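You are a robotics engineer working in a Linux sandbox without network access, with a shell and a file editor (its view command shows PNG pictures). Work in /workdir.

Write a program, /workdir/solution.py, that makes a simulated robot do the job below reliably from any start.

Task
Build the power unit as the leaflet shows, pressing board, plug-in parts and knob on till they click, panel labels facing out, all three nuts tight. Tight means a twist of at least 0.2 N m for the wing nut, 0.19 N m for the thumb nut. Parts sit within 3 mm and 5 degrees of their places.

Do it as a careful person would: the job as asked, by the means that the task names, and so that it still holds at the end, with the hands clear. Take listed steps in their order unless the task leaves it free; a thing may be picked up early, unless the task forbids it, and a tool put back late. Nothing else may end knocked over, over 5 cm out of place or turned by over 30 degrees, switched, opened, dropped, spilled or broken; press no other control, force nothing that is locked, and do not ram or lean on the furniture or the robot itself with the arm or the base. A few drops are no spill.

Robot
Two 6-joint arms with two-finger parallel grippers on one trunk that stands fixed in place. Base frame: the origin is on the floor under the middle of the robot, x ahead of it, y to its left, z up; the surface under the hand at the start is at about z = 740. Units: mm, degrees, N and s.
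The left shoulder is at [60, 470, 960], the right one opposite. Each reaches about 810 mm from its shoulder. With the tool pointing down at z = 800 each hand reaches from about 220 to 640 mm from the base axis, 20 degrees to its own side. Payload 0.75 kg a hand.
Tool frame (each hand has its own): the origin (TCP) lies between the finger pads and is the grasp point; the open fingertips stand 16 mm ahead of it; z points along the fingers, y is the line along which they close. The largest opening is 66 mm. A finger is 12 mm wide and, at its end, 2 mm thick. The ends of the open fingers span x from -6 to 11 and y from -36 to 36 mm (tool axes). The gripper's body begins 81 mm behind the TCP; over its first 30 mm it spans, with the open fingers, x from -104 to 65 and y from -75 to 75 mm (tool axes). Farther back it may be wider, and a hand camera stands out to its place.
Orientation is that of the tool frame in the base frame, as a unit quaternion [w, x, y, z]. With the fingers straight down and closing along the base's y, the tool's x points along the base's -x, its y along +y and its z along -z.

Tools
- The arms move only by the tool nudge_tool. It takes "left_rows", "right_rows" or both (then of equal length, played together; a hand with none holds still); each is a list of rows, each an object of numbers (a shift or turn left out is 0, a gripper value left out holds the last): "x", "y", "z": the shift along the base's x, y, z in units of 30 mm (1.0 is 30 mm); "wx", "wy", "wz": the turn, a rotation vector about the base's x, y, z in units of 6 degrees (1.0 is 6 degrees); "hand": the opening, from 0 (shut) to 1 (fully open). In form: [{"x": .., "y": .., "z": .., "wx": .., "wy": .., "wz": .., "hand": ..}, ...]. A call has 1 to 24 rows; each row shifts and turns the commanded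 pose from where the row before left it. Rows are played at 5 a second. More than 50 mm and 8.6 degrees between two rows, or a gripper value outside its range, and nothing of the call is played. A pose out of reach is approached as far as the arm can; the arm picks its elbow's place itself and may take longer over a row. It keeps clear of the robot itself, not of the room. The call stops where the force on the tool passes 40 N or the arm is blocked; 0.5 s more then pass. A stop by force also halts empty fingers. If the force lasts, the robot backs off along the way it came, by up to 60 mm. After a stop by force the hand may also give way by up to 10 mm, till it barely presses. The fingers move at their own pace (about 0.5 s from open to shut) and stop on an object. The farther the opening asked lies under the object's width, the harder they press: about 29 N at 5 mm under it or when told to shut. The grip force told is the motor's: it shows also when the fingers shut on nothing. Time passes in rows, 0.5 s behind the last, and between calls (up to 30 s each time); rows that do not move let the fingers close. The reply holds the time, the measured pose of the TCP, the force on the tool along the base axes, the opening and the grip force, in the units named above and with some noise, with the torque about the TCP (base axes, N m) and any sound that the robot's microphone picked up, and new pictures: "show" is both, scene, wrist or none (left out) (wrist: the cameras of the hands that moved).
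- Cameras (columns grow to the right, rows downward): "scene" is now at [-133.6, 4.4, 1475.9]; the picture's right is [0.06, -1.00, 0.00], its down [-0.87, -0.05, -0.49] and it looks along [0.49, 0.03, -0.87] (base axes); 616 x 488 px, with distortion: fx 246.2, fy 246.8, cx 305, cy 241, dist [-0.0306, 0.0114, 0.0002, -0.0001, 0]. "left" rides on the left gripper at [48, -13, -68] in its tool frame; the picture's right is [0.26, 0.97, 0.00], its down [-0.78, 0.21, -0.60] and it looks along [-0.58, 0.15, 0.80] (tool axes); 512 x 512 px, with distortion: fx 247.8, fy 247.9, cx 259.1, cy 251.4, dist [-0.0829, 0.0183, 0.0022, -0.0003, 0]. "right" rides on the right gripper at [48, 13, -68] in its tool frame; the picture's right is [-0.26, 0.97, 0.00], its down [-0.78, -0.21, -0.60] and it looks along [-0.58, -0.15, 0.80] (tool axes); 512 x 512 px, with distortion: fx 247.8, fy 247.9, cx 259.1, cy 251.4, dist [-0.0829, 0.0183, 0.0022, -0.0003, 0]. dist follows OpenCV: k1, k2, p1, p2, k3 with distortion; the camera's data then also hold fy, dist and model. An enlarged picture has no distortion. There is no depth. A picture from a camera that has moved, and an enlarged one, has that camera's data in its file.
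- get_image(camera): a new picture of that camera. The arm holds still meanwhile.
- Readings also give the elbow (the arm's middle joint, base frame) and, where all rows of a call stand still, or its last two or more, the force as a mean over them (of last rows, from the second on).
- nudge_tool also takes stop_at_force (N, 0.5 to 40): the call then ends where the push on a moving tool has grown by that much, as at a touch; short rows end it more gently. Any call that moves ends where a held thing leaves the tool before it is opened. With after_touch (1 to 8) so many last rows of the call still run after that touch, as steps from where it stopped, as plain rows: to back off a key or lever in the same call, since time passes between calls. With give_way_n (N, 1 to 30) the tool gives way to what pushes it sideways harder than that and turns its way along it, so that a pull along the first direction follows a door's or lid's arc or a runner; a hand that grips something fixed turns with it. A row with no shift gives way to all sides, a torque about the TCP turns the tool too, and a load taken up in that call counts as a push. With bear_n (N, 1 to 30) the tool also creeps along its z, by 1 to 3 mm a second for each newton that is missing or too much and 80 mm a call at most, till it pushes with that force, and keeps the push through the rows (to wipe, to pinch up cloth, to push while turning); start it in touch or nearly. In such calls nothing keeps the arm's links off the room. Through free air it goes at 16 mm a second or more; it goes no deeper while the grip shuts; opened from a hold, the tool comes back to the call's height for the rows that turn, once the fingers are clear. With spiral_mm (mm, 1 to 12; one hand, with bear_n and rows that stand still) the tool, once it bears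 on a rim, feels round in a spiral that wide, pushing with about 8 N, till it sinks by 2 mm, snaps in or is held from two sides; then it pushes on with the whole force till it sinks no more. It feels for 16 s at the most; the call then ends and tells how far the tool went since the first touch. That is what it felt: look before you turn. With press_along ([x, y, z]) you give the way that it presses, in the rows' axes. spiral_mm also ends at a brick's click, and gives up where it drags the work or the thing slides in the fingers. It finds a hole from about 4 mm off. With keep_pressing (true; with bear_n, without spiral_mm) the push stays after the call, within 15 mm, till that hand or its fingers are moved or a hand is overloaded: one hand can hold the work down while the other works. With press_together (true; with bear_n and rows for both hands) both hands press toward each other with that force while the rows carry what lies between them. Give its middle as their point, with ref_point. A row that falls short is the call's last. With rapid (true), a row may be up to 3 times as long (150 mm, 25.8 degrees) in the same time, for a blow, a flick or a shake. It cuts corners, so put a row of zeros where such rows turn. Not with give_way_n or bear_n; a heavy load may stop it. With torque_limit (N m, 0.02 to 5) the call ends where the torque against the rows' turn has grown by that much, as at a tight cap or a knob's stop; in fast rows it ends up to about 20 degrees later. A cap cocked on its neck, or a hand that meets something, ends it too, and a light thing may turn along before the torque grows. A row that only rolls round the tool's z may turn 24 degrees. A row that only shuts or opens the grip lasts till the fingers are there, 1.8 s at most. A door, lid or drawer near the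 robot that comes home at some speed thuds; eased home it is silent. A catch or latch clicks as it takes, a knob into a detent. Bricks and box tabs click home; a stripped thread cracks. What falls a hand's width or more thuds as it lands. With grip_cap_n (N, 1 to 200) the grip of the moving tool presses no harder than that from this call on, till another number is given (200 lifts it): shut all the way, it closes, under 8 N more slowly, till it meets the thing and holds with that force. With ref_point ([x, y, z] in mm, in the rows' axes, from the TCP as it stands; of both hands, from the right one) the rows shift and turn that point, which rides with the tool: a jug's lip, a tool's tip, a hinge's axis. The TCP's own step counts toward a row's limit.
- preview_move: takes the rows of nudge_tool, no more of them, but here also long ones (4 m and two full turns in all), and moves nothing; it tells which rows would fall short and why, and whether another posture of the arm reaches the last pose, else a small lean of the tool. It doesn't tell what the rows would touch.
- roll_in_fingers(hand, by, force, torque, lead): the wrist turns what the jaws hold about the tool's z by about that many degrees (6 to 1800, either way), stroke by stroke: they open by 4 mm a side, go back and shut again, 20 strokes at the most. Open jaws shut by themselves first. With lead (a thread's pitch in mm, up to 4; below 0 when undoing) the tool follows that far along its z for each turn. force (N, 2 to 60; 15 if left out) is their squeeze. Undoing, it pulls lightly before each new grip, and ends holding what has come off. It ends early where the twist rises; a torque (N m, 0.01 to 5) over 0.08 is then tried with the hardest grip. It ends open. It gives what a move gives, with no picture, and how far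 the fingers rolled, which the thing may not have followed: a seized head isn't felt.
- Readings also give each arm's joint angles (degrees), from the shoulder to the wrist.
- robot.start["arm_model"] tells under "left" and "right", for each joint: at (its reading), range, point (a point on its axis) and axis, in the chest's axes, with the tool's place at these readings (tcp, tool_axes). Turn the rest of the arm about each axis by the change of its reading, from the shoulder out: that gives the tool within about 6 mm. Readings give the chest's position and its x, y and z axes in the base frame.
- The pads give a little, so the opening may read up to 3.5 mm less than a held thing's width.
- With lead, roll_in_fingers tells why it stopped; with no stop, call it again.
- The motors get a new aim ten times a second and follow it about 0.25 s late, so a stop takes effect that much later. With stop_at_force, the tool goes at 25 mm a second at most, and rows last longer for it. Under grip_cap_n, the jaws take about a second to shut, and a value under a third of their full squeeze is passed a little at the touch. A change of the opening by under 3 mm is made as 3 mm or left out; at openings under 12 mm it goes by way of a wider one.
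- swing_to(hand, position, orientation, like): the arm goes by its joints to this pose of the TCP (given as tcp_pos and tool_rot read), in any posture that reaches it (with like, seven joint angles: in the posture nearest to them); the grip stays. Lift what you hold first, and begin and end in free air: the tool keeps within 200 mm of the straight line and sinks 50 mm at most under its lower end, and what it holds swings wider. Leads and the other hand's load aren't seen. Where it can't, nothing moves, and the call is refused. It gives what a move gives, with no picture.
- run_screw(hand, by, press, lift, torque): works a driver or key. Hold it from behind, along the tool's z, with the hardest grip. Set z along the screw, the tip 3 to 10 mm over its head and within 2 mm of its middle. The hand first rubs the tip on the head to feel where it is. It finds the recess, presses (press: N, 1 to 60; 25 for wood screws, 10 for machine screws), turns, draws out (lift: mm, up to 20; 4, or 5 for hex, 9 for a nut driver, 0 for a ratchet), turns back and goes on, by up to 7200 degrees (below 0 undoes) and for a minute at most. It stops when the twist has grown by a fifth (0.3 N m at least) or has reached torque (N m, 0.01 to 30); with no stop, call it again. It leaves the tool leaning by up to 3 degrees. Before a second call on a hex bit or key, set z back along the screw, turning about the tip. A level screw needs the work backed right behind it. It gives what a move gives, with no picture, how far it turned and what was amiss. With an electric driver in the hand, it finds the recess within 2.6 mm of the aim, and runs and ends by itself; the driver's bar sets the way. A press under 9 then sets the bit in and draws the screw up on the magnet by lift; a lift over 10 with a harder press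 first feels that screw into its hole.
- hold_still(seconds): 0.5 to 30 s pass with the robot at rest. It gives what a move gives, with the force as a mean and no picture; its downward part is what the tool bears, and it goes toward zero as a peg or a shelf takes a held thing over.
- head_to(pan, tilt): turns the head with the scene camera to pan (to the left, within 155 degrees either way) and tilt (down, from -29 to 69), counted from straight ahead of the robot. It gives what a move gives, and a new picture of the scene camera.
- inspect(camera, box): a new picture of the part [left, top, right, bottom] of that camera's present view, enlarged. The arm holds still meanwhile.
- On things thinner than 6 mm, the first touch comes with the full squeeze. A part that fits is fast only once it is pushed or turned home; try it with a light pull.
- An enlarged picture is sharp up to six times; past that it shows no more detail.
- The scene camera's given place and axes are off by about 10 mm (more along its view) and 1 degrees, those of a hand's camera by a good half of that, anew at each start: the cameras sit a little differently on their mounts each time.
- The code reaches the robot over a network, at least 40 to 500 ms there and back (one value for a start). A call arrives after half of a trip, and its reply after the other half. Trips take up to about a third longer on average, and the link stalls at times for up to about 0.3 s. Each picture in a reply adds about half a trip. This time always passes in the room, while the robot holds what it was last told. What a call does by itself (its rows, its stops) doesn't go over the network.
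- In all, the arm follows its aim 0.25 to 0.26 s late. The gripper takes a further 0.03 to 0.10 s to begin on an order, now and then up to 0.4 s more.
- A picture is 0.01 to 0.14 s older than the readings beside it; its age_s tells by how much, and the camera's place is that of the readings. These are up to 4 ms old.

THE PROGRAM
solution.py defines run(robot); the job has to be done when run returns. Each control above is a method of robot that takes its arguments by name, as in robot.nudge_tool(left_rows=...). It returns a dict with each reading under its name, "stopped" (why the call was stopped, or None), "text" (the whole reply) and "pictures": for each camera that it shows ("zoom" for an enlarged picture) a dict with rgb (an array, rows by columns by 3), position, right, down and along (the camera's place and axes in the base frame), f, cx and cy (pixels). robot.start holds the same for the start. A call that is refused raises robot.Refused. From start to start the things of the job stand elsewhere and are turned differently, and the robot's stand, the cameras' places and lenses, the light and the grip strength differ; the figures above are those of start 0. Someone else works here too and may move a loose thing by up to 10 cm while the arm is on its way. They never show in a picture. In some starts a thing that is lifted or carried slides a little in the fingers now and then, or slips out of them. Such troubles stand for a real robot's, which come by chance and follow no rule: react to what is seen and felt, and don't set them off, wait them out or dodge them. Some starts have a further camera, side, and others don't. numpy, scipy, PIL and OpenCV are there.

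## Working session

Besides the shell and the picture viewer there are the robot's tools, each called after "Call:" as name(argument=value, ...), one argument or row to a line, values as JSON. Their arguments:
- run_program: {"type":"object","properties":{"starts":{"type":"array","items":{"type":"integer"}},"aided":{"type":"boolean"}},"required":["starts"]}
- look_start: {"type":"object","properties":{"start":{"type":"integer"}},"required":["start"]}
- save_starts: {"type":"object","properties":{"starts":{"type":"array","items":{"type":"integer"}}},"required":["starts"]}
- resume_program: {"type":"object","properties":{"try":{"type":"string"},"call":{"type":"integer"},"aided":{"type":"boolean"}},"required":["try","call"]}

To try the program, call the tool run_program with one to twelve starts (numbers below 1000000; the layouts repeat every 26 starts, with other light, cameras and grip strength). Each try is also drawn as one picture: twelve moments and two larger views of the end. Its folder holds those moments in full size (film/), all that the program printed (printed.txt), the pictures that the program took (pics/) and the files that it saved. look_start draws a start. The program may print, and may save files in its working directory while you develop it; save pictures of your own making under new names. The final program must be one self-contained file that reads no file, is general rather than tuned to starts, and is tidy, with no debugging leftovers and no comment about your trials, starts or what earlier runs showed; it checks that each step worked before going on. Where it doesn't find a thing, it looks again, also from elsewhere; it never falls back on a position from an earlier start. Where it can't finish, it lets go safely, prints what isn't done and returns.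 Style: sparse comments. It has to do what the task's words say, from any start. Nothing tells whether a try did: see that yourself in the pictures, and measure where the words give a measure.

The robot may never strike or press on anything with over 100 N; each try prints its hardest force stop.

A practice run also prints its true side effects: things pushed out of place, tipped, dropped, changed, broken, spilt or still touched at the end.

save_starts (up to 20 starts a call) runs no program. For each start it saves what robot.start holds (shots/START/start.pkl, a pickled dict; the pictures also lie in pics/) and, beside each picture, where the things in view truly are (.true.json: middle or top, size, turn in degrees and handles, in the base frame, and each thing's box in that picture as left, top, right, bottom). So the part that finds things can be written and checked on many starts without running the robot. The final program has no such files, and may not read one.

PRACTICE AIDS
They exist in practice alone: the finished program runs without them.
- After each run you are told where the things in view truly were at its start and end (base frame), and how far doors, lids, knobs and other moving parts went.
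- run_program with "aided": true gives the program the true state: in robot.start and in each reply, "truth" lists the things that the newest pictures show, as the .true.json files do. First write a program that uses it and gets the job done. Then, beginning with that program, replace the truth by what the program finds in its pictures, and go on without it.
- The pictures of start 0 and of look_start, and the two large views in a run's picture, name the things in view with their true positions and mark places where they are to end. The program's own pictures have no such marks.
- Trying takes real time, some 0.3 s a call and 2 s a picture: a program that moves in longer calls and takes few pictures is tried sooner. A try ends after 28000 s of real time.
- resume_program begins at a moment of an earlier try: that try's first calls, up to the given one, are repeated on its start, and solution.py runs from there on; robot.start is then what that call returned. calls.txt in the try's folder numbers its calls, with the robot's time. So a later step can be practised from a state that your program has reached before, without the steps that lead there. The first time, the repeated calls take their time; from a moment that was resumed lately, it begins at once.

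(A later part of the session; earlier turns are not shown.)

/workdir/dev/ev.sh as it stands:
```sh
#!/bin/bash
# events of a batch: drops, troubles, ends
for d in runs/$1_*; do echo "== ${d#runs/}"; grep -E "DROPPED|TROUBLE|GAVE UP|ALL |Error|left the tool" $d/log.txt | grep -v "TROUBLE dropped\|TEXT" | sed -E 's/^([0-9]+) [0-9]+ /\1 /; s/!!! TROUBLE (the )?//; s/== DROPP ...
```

Call:
run_program(
  starts=[365,367,368,373,375,376,378,379,380,381,383,386],
)

```text
start 365: the program ran to its end; ended at 2701 s after 1881 calls; force stops 0; side effects: none; picture: runs/051_start365/film.png
truly, at the start (base frame, mm): unit chassis middle [435.0, 113.0, 781.0], turned -93.0 degrees; white transformer seat middle [272.0, 227.0, 747.0], turned 21.0 degrees; ring transformer middle [590.0, 285.0, 755.0], turned 114.0 degrees; clamp disc middle [261.0, -9.0, 744.0], turned 97.0 degrees; case fan middle [512.0, -414.0, 765.0], turned -19.0 degrees; white front panel middle [490.0, 405.0, 775.0], turned -90.0 degrees; black rear panel middle [530.0, 405.0, 775.0], turned -90.0 degrees; unit lid middle [333.0, 426.0, 753.0], turned -91.0 degrees; main board middle [528.0, -149.0, 752.0], turned 31.0 degrees; blue capacitor middle [590.0, 140.0, 752.0], turned 117.0 degrees; blue capacitor middle [257.0, 132.0, 752.0], turned 141.0 degrees; yellow choke middle [239.0, -233.0, 751.0], turned -81.0 degrees; red relay middle [336.0, -290.0, 751.0], turned -131.0 degrees; black heat sink middle [271.0, -359.0, 756.0], turned -137.0 degrees; white fuse middle [276.0, -125.0, 755.0], turned -90.0 degrees; white fuse middle [312.0, -125.0, 755.0], turned -90.0 degrees
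truly, at the end (base frame, mm): unit chassis middle [358.0, 79.0, 781.0], turned -77.0 degrees; white front panel middle [299.0, 65.0, 777.0], turned -77.0 degrees; unit lid middle [372.0, 83.0, 821.0], turned -77.0 degrees; thumb nut middle [400.0, -41.0, 817.0], turned 52.0 degrees; thumb nut middle [344.0, 205.0, 817.0], turned 47.0 degrees; orange knob middle [342.0, 3.0, 822.0], turned 13.0 degrees; green terminal plug middle [292.0, -8.0, 758.0], turned -77.0 degrees

start 367: the program ran to its end; ended at 2673 s after 1897 calls; force stops 0; side effects: none; picture: runs/051_start367/film.png
truly, at the start (base frame, mm): unit chassis middle [448.0, 90.0, 781.0], turned -91.0 degrees; white transformer seat middle [299.0, 203.0, 747.0], turned -74.0 degrees; ring transformer middle [263.0, 105.0, 755.0], turned 6.0 degrees; clamp disc middle [288.0, 17.0, 744.0], turned 101.0 degrees; case fan middle [634.0, -119.0, 765.0], turned 110.0 degrees; white front panel middle [490.0, 405.0, 775.0], turned -90.0 degrees; black rear panel middle [530.0, 405.0, 775.0], turned -90.0 degrees; unit lid middle [346.0, 428.0, 753.0], turned 74.0 degrees; main board middle [515.0, -145.0, 752.0], turned -90.0 degrees; blue capacitor middle [412.0, -129.0, 752.0], turned 130.0 degrees; blue capacitor middle [653.0, -293.0, 752.0], turned -66.0 degrees; yellow choke middle [358.0, -324.0, 751.0], turned -69.0 degrees; red relay middle [498.0, -388.0, 751.0], turned -78.0 degrees; black heat sink middle [502.0, -320.0, 756.0], turned -93.0 degrees; white fuse middle [276.0, -125.0, 755.0], turned -90.0 degrees; white fuse middle [312.0, -125.0, 755.0], turned -90.0 degrees
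truly, at the end (base frame, mm): unit chassis middle [364.0, 122.0, 781.0], turned -95.0 degrees; case fan middle [346.0, 204.0, 771.0], turned -95.0 degrees; white front panel middle [304.0, 127.0, 777.0], turned -95.0 degrees; unit lid middle [378.0, 122.0, 821.0], turned -95.0 degrees; main board middle [375.0, 81.0, 764.0], turned -95.0 degrees; thumb nut middle [367.0, -4.0, 817.0], turned -173.0 degrees; thumb nut middle [389.0, 247.0, 817.0], turned 23.0 degrees; orange knob middle [324.0, 57.0, 822.0], turned 55.0 degrees; green terminal plug middle [274.0, 60.0, 758.0], turned -95.0 degrees

start 368: the program ran to its end; ended at 2516 s after 1480 calls; force stops 1, the hardest at 40 N; side effects: none; picture: runs/051_start368/film.png
truly, at the start (base frame, mm): unit chassis middle [448.0, 114.0, 781.0], turned -85.0 degrees; white transformer seat middle [255.0, 197.0, 747.0], turned -101.0 degrees; ring transformer middle [250.0, 118.0, 755.0], turned -170.0 degrees; clamp disc middle [254.0, 32.0, 744.0], turned -88.0 degrees; case fan middle [635.0, -223.0, 765.0], turned -84.0 degrees; white front panel middle [490.0, 405.0, 775.0], turned -90.0 degrees; black rear panel middle [530.0, 405.0, 775.0], turned -90.0 degrees; unit lid middle [346.0, 415.0, 753.0], turned -86.0 degrees; main board middle [510.0, -132.0, 752.0], turned -93.0 degrees; blue capacitor middle [622.0, -13.0, 752.0], turned 37.0 degrees; blue capacitor middle [614.0, -154.0, 752.0], turned -103.0 degrees; yellow choke middle [536.0, -285.0, 751.0], turned 26.0 degrees; red relay middle [406.0, -305.0, 751.0], turned -7.0 degrees; black heat sink middle [275.0, -249.0, 756.0], turned 76.0 degrees; white fuse middle [276.0, -125.0, 755.0], turned -90.0 degrees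; white fuse middle [312.0, -125.0, 755.0], turned -90.0 degrees
truly, at the end (base frame, mm): unit chassis middle [462.0, 74.0, 781.0], turned -89.0 degrees; white transformer seat middle [510.0, 154.0, 753.0], turned 6.0 degrees; ring transformer middle [510.0, 154.0, 764.0], turned 112.0 degrees; clamp disc middle [510.0, 154.0, 783.0], turned -103.0 degrees; case fan middle [635.0, -223.0, 765.0], turned -84.0 degrees; white front panel middle [490.0, 405.0, 775.0], turned -90.0 degrees; black rear panel middle [530.0, 405.0, 775.0], turned -90.0 degrees; unit lid middle [346.0, 415.0, 753.0], turned -86.0 degrees; main board middle [477.0, 34.0, 764.0], turned -89.0 degrees; blue capacitor middle [478.0, 84.0, 776.0], turned -89.0 degrees; blue capacitor middle [516.0, 85.0, 776.0], turned -90.0 degrees; yellow choke middle [438.0, 82.0, 765.0], turned -90.0 degrees; red relay middle [406.0, -305.0, 751.0], turned -7.0 degrees; black heat sink middle [517.0, 1.0, 772.0], turned -89.0 degrees; white fuse middle [276.0, -125.0, 755.0], turned -90.0 degrees; white fuse middle [312.0, -125.0, 755.0], turned -90.0 degrees
Stopped, because the left arm fell short (stopped in row 1 (left hand): the held thing left the tool; the commanded pose is now the measured one). Not done: heat sink, relay, fuse, fuse, terminal block, fan, front panel, rear panel, lid, knob, thumb nut, thumb nut

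start 373: the program ran to its end; ended at 2710 s after 1969 calls; force stops 0; side effects: none; picture: runs/051_start373/film.png
truly, at the start (base frame, mm): unit chassis middle [496.0, 50.0, 781.0], turned -90.0 degrees; white transformer seat middle [318.0, 218.0, 747.0], turned 15.0 degrees; ring transformer middle [335.0, 76.0, 755.0], turned -90.0 degrees; clamp disc middle [354.0, 1.0, 744.0], turned -142.0 degrees; case fan middle [591.0, -356.0, 765.0], turned 67.0 degrees; white front panel middle [540.0, 355.0, 775.0], turned -90.0 degrees; black rear panel middle [580.0, 355.0, 775.0], turned -90.0 degrees; unit lid middle [377.0, 469.0, 753.0], turned 99.0 degrees; main board middle [587.0, -203.0, 752.0], turned -92.0 degrees; blue capacitor middle [501.0, -333.0, 752.0], turned 150.0 degrees; blue capacitor middle [463.0, -403.0, 752.0], turned -163.0 degrees; yellow choke middle [655.0, -58.0, 751.0], turned -50.0 degrees; red relay middle [291.0, -238.0, 751.0], turned -99.0 degrees; black heat sink middle [750.0, -315.0, 756.0], turned 137.0 degrees; white fuse middle [326.0, -175.0, 755.0], turned -90.0 degrees; white fuse middle [362.0, -175.0, 755.0], turned -90.0 degrees
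truly, at the end (base frame, mm): unit chassis middle [401.0, 192.0, 781.0], turned -80.0 degrees; white front panel middle [342.0, 181.0, 777.0], turned -81.0 degrees; unit lid middle [417.0, 195.0, 821.0], turned -80.0 degrees; thumb nut middle [395.0, 319.0, 817.0], turned -109.0 degrees; thumb nut middle [436.0, 71.0, 817.0], turned -63.0 degrees; orange knob middle [381.0, 118.0, 822.0], turned 178.0 degrees; green terminal plug middle [330.0, 110.0, 758.0], turned -80.0 degrees

start 375: the program ran to its end; ended at 4353 s after 3704 calls; force stops 0; side effects: none; picture: runs/051_start375/film.png
truly, at the start (base frame, mm): unit chassis middle [531.0, 207.0, 781.0], turned -89.0 degrees; white transformer seat middle [318.0, 391.0, 747.0], turned -90.0 degrees; ring transformer middle [373.0, 263.0, 755.0], turned -85.0 degrees; clamp disc middle [366.0, 153.0, 744.0], turned -71.0 degrees; case fan middle [574.0, -235.0, 765.0], turned -1.0 degrees; white front panel middle [540.0, 555.0, 775.0], turned -90.0 degrees; black rear panel middle [580.0, 555.0, 775.0], turned -90.0 degrees; unit lid middle [356.0, 594.0, 753.0], turned -90.0 degrees; main board middle [434.0, -177.0, 752.0], turned -177.0 degrees; blue capacitor middle [300.0, -140.0, 752.0], turned 76.0 degrees; blue capacitor middle [642.0, -227.0, 752.0], turned -90.0 degrees; yellow choke middle [426.0, 10.0, 751.0], turned 152.0 degrees; red relay middle [310.0, -64.0, 751.0], turned 73.0 degrees; black heat sink middle [612.0, -122.0, 756.0], turned -93.0 degrees; white fuse middle [326.0, 25.0, 755.0], turned -90.0 degrees; white fuse middle [362.0, 25.0, 755.0], turned -90.0 degrees
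truly, at the end (base frame, mm): unit chassis middle [532.0, 207.0, 781.0], turned -89.0 degrees; white transformer seat middle [580.0, 287.0, 753.0], turned -80.0 degrees; ring transformer middle [581.0, 287.0, 764.0], turned -122.0 degrees; clamp disc middle [579.0, 288.0, 783.0], turned 54.0 degrees; case fan middle [574.0, -235.0, 765.0], turned -1.0 degrees; white front panel middle [540.0, 555.0, 775.0], turned -90.0 degrees; black rear panel middle [580.0, 555.0, 775.0], turned -90.0 degrees; unit lid middle [356.0, 594.0, 753.0], turned -90.0 degrees; main board middle [547.0, 167.0, 764.0], turned -89.0 degrees; blue capacitor middle [403.0, 304.0, 761.0], turned -90.0 degrees; blue capacitor middle [642.0, -227.0, 752.0], turned -90.0 degrees; yellow choke middle [508.0, 215.0, 765.0], turned -91.0 degrees; red relay middle [310.0, -64.0, 751.0], turned 73.0 degrees; black heat sink middle [612.0, -122.0, 756.0], turned -93.0 degrees; white fuse middle [326.0, 25.0, 755.0], turned -90.0 degrees; white fuse middle [362.0, 25.0, 755.0], turned -90.0 degrees
Stopped, because the capacitor does not go in. Not done: capacitor, capacitor, heat sink, relay, fuse, fuse, terminal block, fan, front panel, rear panel, lid, knob, thumb nut, thumb nut

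start 376: the program ran to its end; ended at 2508 s after 1938 calls; force stops 0; side effects: none; picture: runs/051_start376/film.png
truly, at the start (base frame, mm): unit chassis middle [469.0, 244.0, 781.0], turned -178.0 degrees; white transformer seat middle [265.0, 328.0, 747.0], turned -109.0 degrees; ring transformer middle [268.0, 228.0, 755.0], turned 41.0 degrees; clamp disc middle [251.0, 143.0, 744.0], turned -89.0 degrees; case fan middle [296.0, -119.0, 765.0], turned -66.0 degrees; white front panel middle [490.0, 505.0, 775.0], turned -90.0 degrees; black rear panel middle [530.0, 505.0, 775.0], turned -90.0 degrees; unit lid middle [363.0, 556.0, 753.0], turned -92.0 degrees; main board middle [509.0, -22.0, 752.0], turned -89.0 degrees; blue capacitor middle [389.0, -99.0, 752.0], turned 177.0 degrees; blue capacitor middle [612.0, -233.0, 752.0], turned 154.0 degrees; yellow choke middle [525.0, -261.0, 751.0], turned 102.0 degrees; red relay middle [640.0, -137.0, 751.0], turned 148.0 degrees; black heat sink middle [515.0, -186.0, 756.0], turned 112.0 degrees; white fuse middle [276.0, -25.0, 755.0], turned -90.0 degrees; white fuse middle [312.0, -25.0, 755.0], turned -90.0 degrees
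truly, at the end (base frame, mm): unit chassis middle [443.0, 257.0, 781.0], turned -170.0 degrees; black rear panel middle [459.0, 169.0, 777.0], turned -170.0 degrees; unit lid middle [447.0, 242.0, 821.0], turned -170.0 degrees; main board middle [406.0, 236.0, 764.0], turned -170.0 degrees; thumb nut middle [321.0, 222.0, 817.0], turned -107.0 degrees; orange knob middle [370.0, 278.0, 822.0], turned -108.0 degrees; green terminal plug middle [360.0, 328.0, 758.0], turned -170.0 degrees

start 378: the program ran to its end; ended at 2247 s after 1697 calls; force stops 0; side effects: none; picture: runs/051_start378/film.png
truly, at the start (base frame, mm): unit chassis middle [460.0, 299.0, 781.0], turned -74.0 degrees; white transformer seat middle [275.0, 427.0, 747.0], turned -82.0 degrees; ring transformer middle [262.0, 334.0, 755.0], turned -83.0 degrees; clamp disc middle [290.0, 252.0, 744.0], turned -93.0 degrees; case fan middle [336.0, -176.0, 765.0], turned -152.0 degrees; white front panel middle [490.0, 605.0, 775.0], turned -90.0 degrees; black rear panel middle [530.0, 605.0, 775.0], turned -90.0 degrees; unit lid middle [342.0, 685.0, 753.0], turned -82.0 degrees; main board middle [571.0, 29.0, 752.0], turned -99.0 degrees; blue capacitor middle [333.0, -81.0, 752.0], turned -27.0 degrees; blue capacitor middle [395.0, -157.0, 752.0], turned 63.0 degrees; yellow choke middle [416.0, 50.0, 751.0], turned 131.0 degrees; red relay middle [443.0, -243.0, 751.0], turned 133.0 degrees; black heat sink middle [229.0, 85.0, 756.0], turned -75.0 degrees; white fuse middle [276.0, 75.0, 755.0], turned -90.0 degrees; white fuse middle [312.0, 75.0, 755.0], turned -90.0 degrees
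truly, at the end (base frame, mm): unit chassis middle [459.0, 299.0, 781.0], turned -74.0 degrees; black rear panel middle [545.0, 323.0, 777.0], turned -74.0 degrees; unit lid middle [473.0, 301.0, 821.0], turned -74.0 degrees; main board middle [483.0, 264.0, 764.0], turned -74.0 degrees; thumb nut middle [439.0, 424.0, 817.0], turned 152.0 degrees; thumb nut middle [506.0, 181.0, 817.0], turned -118.0 degrees; orange knob middle [445.0, 221.0, 822.0], turned -137.0 degrees

start 379: the program ran to its end; ended at 2544 s after 1762 calls; force stops 0; side effects: none; picture: runs/051_start379/film.png
truly, at the start (base frame, mm): unit chassis middle [486.0, 202.0, 781.0], turned -81.0 degrees; white transformer seat middle [269.0, 342.0, 747.0], turned -75.0 degrees; ring transformer middle [283.0, 230.0, 755.0], turned -98.0 degrees; clamp disc middle [253.0, 147.0, 744.0], turned 144.0 degrees; case fan middle [457.0, -166.0, 765.0], turned 76.0 degrees; white front panel middle [490.0, 505.0, 775.0], turned -90.0 degrees; black rear panel middle [530.0, 505.0, 775.0], turned -90.0 degrees; unit lid middle [358.0, 537.0, 753.0], turned 95.0 degrees; main board middle [598.0, -86.0, 752.0], turned 57.0 degrees; blue capacitor middle [388.0, -144.0, 752.0], turned 129.0 degrees; blue capacitor middle [287.0, -208.0, 752.0], turned 7.0 degrees; yellow choke middle [318.0, -344.0, 751.0], turned -73.0 degrees; red relay middle [349.0, -205.0, 751.0], turned 13.0 degrees; black heat sink middle [356.0, -275.0, 756.0], turned 96.0 degrees; white fuse middle [276.0, -25.0, 755.0], turned -90.0 degrees; white fuse middle [312.0, -25.0, 755.0], turned -90.0 degrees
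truly, at the end (base frame, mm): unit chassis middle [402.0, 223.0, 781.0], turned -47.0 degrees; white front panel middle [358.0, 181.0, 777.0], turned -47.0 degrees; unit lid middle [412.0, 232.0, 821.0], turned -48.0 degrees; thumb nut middle [327.0, 325.0, 817.0], turned 109.0 degrees; thumb nut middle [498.0, 140.0, 817.0], turned -8.0 degrees; orange knob middle [424.0, 148.0, 822.0], turned -139.0 degrees; green terminal plug middle [388.0, 115.0, 758.0], turned -48.0 degrees

start 380: the program ran to its end; ended at 1576 s after 1138 calls; force stops 0; side effects: wj terminal is still touched; picture: runs/051_start380/film.png
truly, at the start (base frame, mm): unit chassis middle [496.0, 100.0, 781.0], turned -90.0 degrees; white transformer seat middle [334.0, 218.0, 747.0], turned -103.0 degrees; ring transformer middle [315.0, 113.0, 755.0], turned -97.0 degrees; clamp disc middle [344.0, 42.0, 744.0], turned -87.0 degrees; case fan middle [549.0, -405.0, 765.0], turned 7.0 degrees; white front panel middle [540.0, 405.0, 775.0], turned -90.0 degrees; black rear panel middle [580.0, 405.0, 775.0], turned -90.0 degrees; unit lid middle [410.0, 435.0, 753.0], turned -103.0 degrees; main board middle [565.0, -145.0, 752.0], turned -90.0 degrees; blue capacitor middle [360.0, -209.0, 752.0], turned -9.0 degrees; blue capacitor middle [301.0, -23.0, 752.0], turned -48.0 degrees; yellow choke middle [412.0, -273.0, 751.0], turned 88.0 degrees; red relay middle [423.0, -112.0, 751.0], turned -40.0 degrees; black heat sink middle [659.0, -306.0, 756.0], turned 110.0 degrees; white fuse middle [326.0, -125.0, 755.0], turned -90.0 degrees; white fuse middle [362.0, -125.0, 755.0], turned -90.0 degrees
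truly, at the end (base frame, mm): unit chassis middle [417.0, 94.0, 781.0], turned -121.0 degrees; white transformer seat middle [500.0, 137.0, 753.0], turned -145.0 degrees; ring transformer middle [499.0, 137.0, 764.0], turned -144.0 degrees; clamp disc middle [499.0, 138.0, 783.0], turned -113.0 degrees; case fan middle [549.0, -405.0, 765.0], turned 7.0 degrees; white front panel middle [540.0, 405.0, 775.0], turned -90.0 degrees; black rear panel middle [580.0, 405.0, 775.0], turned -90.0 degrees; unit lid middle [410.0, 435.0, 753.0], turned -103.0 degrees; main board middle [408.0, 53.0, 764.0], turned -121.0 degrees; blue capacitor middle [468.0, 75.0, 776.0], turned -121.0 degrees; blue capacitor middle [436.0, 95.0, 776.0], turned -120.0 degrees; yellow choke middle [400.0, 114.0, 765.0], turned -121.0 degrees; red relay middle [375.0, 79.0, 770.0], turned -121.0 degrees; black heat sink middle [425.0, 3.0, 770.0], turned 59.0 degrees; white fuse middle [352.0, 36.0, 766.0], turned -121.0 degrees; white fuse middle [379.0, 20.0, 766.0], turned -121.0 degrees
Stopped, because no place for the terminal block as it is held. Not done: terminal block, fan, front panel, rear panel, lid, knob, thumb nut, thumb nut
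The hands are not parked, because no place for the terminal block as it is held.

start 381: the program ran to its end; ended at 1220 s after 797 calls; force stops 0; side effects: none; picture: runs/051_start381/film.png
truly, at the start (base frame, mm): unit chassis middle [483.0, 121.0, 781.0], turned -91.0 degrees; white transformer seat middle [318.0, 250.0, 747.0], turned -90.0 degrees; ring transformer middle [446.0, -118.0, 755.0], turned 24.0 degrees; clamp disc middle [297.0, 13.0, 744.0], turned 175.0 degrees; case fan middle [498.0, -370.0, 765.0], turned -140.0 degrees; white front panel middle [540.0, 405.0, 775.0], turned -90.0 degrees; black rear panel middle [580.0, 405.0, 775.0], turned -90.0 degrees; unit lid middle [413.0, 511.0, 753.0], turned -89.0 degrees; main board middle [582.0, -124.0, 752.0], turned -106.0 degrees; blue capacitor middle [641.0, 27.0, 752.0], turned -98.0 degrees; blue capacitor middle [370.0, -435.0, 752.0], turned -67.0 degrees; yellow choke middle [410.0, -316.0, 751.0], turned -124.0 degrees; red relay middle [284.0, -180.0, 751.0], turned 85.0 degrees; black heat sink middle [361.0, -241.0, 756.0], turned -152.0 degrees; white fuse middle [326.0, -125.0, 755.0], turned -90.0 degrees; white fuse middle [362.0, -125.0, 755.0], turned -90.0 degrees
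truly, at the end (base frame, mm): unit chassis middle [371.0, 195.0, 781.0], turned -76.0 degrees; white transformer seat middle [399.0, 283.0, 753.0], turned -92.0 degrees; ring transformer middle [400.0, 284.0, 764.0], turned -78.0 degrees; clamp disc middle [400.0, 283.0, 783.0], turned 175.0 degrees; case fan middle [498.0, -370.0, 765.0], turned -140.0 degrees; white front panel middle [540.0, 405.0, 775.0], turned -90.0 degrees; black rear panel middle [580.0, 405.0, 775.0], turned -90.0 degrees; unit lid middle [413.0, 511.0, 753.0], turned -89.0 degrees; main board middle [394.0, 159.0, 764.0], turned -76.0 degrees; blue capacitor middle [643.0, 11.0, 752.0], turned -106.0 degrees; blue capacitor middle [370.0, -435.0, 752.0], turned -67.0 degrees; yellow choke middle [346.0, 197.0, 765.0], turned -76.0 degrees; red relay middle [284.0, -180.0, 751.0], turned 85.0 degrees; black heat sink middle [361.0, -241.0, 756.0], turned -152.0 degrees; white fuse middle [326.0, -125.0, 755.0], turned -90.0 degrees; white fuse middle [362.0, -125.0, 755.0], turned -90.0 degrees
Stopped, because the capacitor or its place is out of reach. Not done: capacitor, capacitor, heat sink, relay, fuse, fuse, terminal block, fan, front panel, rear panel, lid, knob, thumb nut, thumb nut

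start 383: the program ran to its end; ended at 2280 s after 1779 calls; force stops 0; side effects: none; picture: runs/051_start383/film.png
truly, at the start (base frame, mm): unit chassis middle [446.0, 150.0, 781.0], turned -90.0 degrees; white transformer seat middle [300.0, 163.0, 747.0], turned -92.0 degrees; ring transformer middle [584.0, 228.0, 755.0], turned 2.0 degrees; clamp disc middle [296.0, 84.0, 744.0], turned 11.0 degrees; case fan middle [609.0, -296.0, 765.0], turned -134.0 degrees; white front panel middle [490.0, 455.0, 775.0], turned -90.0 degrees; black rear panel middle [530.0, 455.0, 775.0], turned -90.0 degrees; unit lid middle [352.0, 493.0, 753.0], turned 78.0 degrees; main board middle [526.0, -79.0, 752.0], turned -86.0 degrees; blue capacitor middle [417.0, -150.0, 752.0], turned 167.0 degrees; blue capacitor middle [367.0, -354.0, 752.0], turned -12.0 degrees; yellow choke middle [352.0, -287.0, 751.0], turned -164.0 degrees; red relay middle [460.0, -234.0, 751.0], turned -144.0 degrees; black heat sink middle [258.0, -211.0, 756.0], turned 125.0 degrees; white fuse middle [276.0, -75.0, 755.0], turned -90.0 degrees; white fuse middle [312.0, -75.0, 755.0], turned -90.0 degrees
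truly, at the end (base frame, mm): unit chassis middle [395.0, 171.0, 781.0], turned -114.0 degrees; white front panel middle [340.0, 195.0, 777.0], turned -114.0 degrees; unit lid middle [408.0, 164.0, 821.0], turned -114.0 degrees; thumb nut middle [459.0, 281.0, 817.0], turned 133.0 degrees; thumb nut middle [358.0, 50.0, 817.0], turned -142.0 degrees; orange knob middle [336.0, 119.0, 822.0], turned -142.0 degrees; green terminal plug middle [290.0, 141.0, 758.0], turned -114.0 degrees

start 386: the program ran to its end; ended at 2441 s after 1926 calls; force stops 0; side effects: none; picture: runs/051_start386/film.png
truly, at the start (base frame, mm): unit chassis middle [453.0, 154.0, 781.0], turned -89.0 degrees; white transformer seat middle [268.0, 219.0, 747.0], turned -101.0 degrees; ring transformer middle [269.0, 101.0, 755.0], turned -127.0 degrees; clamp disc middle [404.0, -164.0, 744.0], turned 48.0 degrees; case fan middle [480.0, -336.0, 765.0], turned 54.0 degrees; white front panel middle [490.0, 455.0, 775.0], turned -90.0 degrees; black rear panel middle [530.0, 455.0, 775.0], turned -90.0 degrees; unit lid middle [339.0, 453.0, 753.0], turned -100.0 degrees; main board middle [530.0, -121.0, 752.0], turned -83.0 degrees; blue capacitor middle [287.0, -236.0, 752.0], turned 150.0 degrees; blue capacitor middle [545.0, -293.0, 752.0], turned 149.0 degrees; yellow choke middle [588.0, 66.0, 751.0], turned 120.0 degrees; red relay middle [355.0, -372.0, 751.0], turned 152.0 degrees; black heat sink middle [412.0, -248.0, 756.0], turned 179.0 degrees; white fuse middle [276.0, -75.0, 755.0], turned -90.0 degrees; white fuse middle [312.0, -75.0, 755.0], turned -90.0 degrees
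truly, at the end (base frame, mm): unit chassis middle [389.0, 168.0, 781.0], turned -85.0 degrees; ring transformer middle [430.0, 252.0, 764.0], turned -153.0 degrees; case fan middle [357.0, 246.0, 771.0], turned -85.0 degrees; white front panel middle [329.0, 163.0, 777.0], turned -85.0 degrees; black rear panel middle [478.0, 177.0, 777.0], turned -85.0 degrees; unit lid middle [404.0, 169.0, 821.0], turned -85.0 degrees; main board middle [407.0, 130.0, 764.0], turned -85.0 degrees; thumb nut middle [415.0, 44.0, 817.0], turned 130.0 degrees; orange knob middle [362.0, 95.0, 822.0], turned 152.0 degrees
```

```bash
cd /workdir; dev/ev.sh 051 | cut -c1-900
```

```text
== 051_start365
1881 ALL OVER;
== 051_start367
1897 ALL OVER;
== 051_start368
120 disc is not where it was;860 left the held thing left the tool;949 heat sink does not sit right;1006 heat sink does not sit right;1061 heat sink does not sit right;1117 heat sink does not sit right;1172 heat sink does not sit right;1175 no way to grip the heat sink and bring it there;1187 heat sink is not where it was;1292 heat sink is not to be found;1476 left the held thing left the tool;1480 ALL OVER;
== 051_start373
108 fingers do not get down round the board;617 left the held thing left the tool;1698 left the held thing left the tool;1969 ALL OVER;
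== 051_start375
183 seat does not go in;320 seat does not go in;467 seat does not go in;906 disc does not go in;1068 disc does not go in;1201 disc does not go in;1336 disc does not go in;1479 disc does not go in;1626 disc does not go in;2416 capacitor does not go in;2571 capacitor does not go in;2735 capacitor does not go in;2888 capacitor does not go in;3061 capacitor does not go in;3070 something is in the way of the capacitor;3217 capacitor does not go in;3367 capacitor does not go in;3532 capacitor does not go in;3684 capacitor does not go in;3704 ALL OVER;
== 051_start376
579 choke is not where it was;1180 rear panel has turned in the fingers;1214 rear panel is not where it was;1938 ALL OVER;
== 051_start378
615 right the held thing left the tool;1118 left the held thing left the tool;1697 ALL OVER;
== 051_start379
748 relay is not where it was;1762 ALL OVER;
== 051_start380
138 terminal block is not where it was;895 right the held thing left the tool;1117 something is in the way of the terminal block;1119 no place for the terminal block as it is held;1120 no place for the terminal block as it is held;1121 no place for the terminal block as it is held;1122 no place for the terminal block as it is held;1123 no place for the terminal block as it is held;1124 no place for the terminal block as it is held;1125 no place for the terminal block as it is held;1126 no place for the terminal block as it is held;1127 no place for the terminal block as it is held;1128 no place for the terminal block as it is held;1129 no place for the terminal block as it is held;1130 no place for the terminal block as it is held;1131 no place for the terminal block as it is held;1132 no place for the terminal block as it is held;1133 no place for the terminal block as it is held;1134 n
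== 051_start381
649 a poor grip on the capacitor;654 left arm fell short (out of reach);696 a poor grip on the capacitor;728 a poor grip on the capacitor;739 a poor grip on the capacitor;750 a poor grip on the capacitor;782 a poor grip on the capacitor;792 a poor grip on the capacitor;794 capacitor or its place is out of reach;795 capacitor or its place is out of reach;797 ALL OVER;
== 051_start383
1779 ALL OVER;
== 051_start386
753 right the held thing left the tool;1619 left the held thing left the tool;1926 ALL OVER;
```

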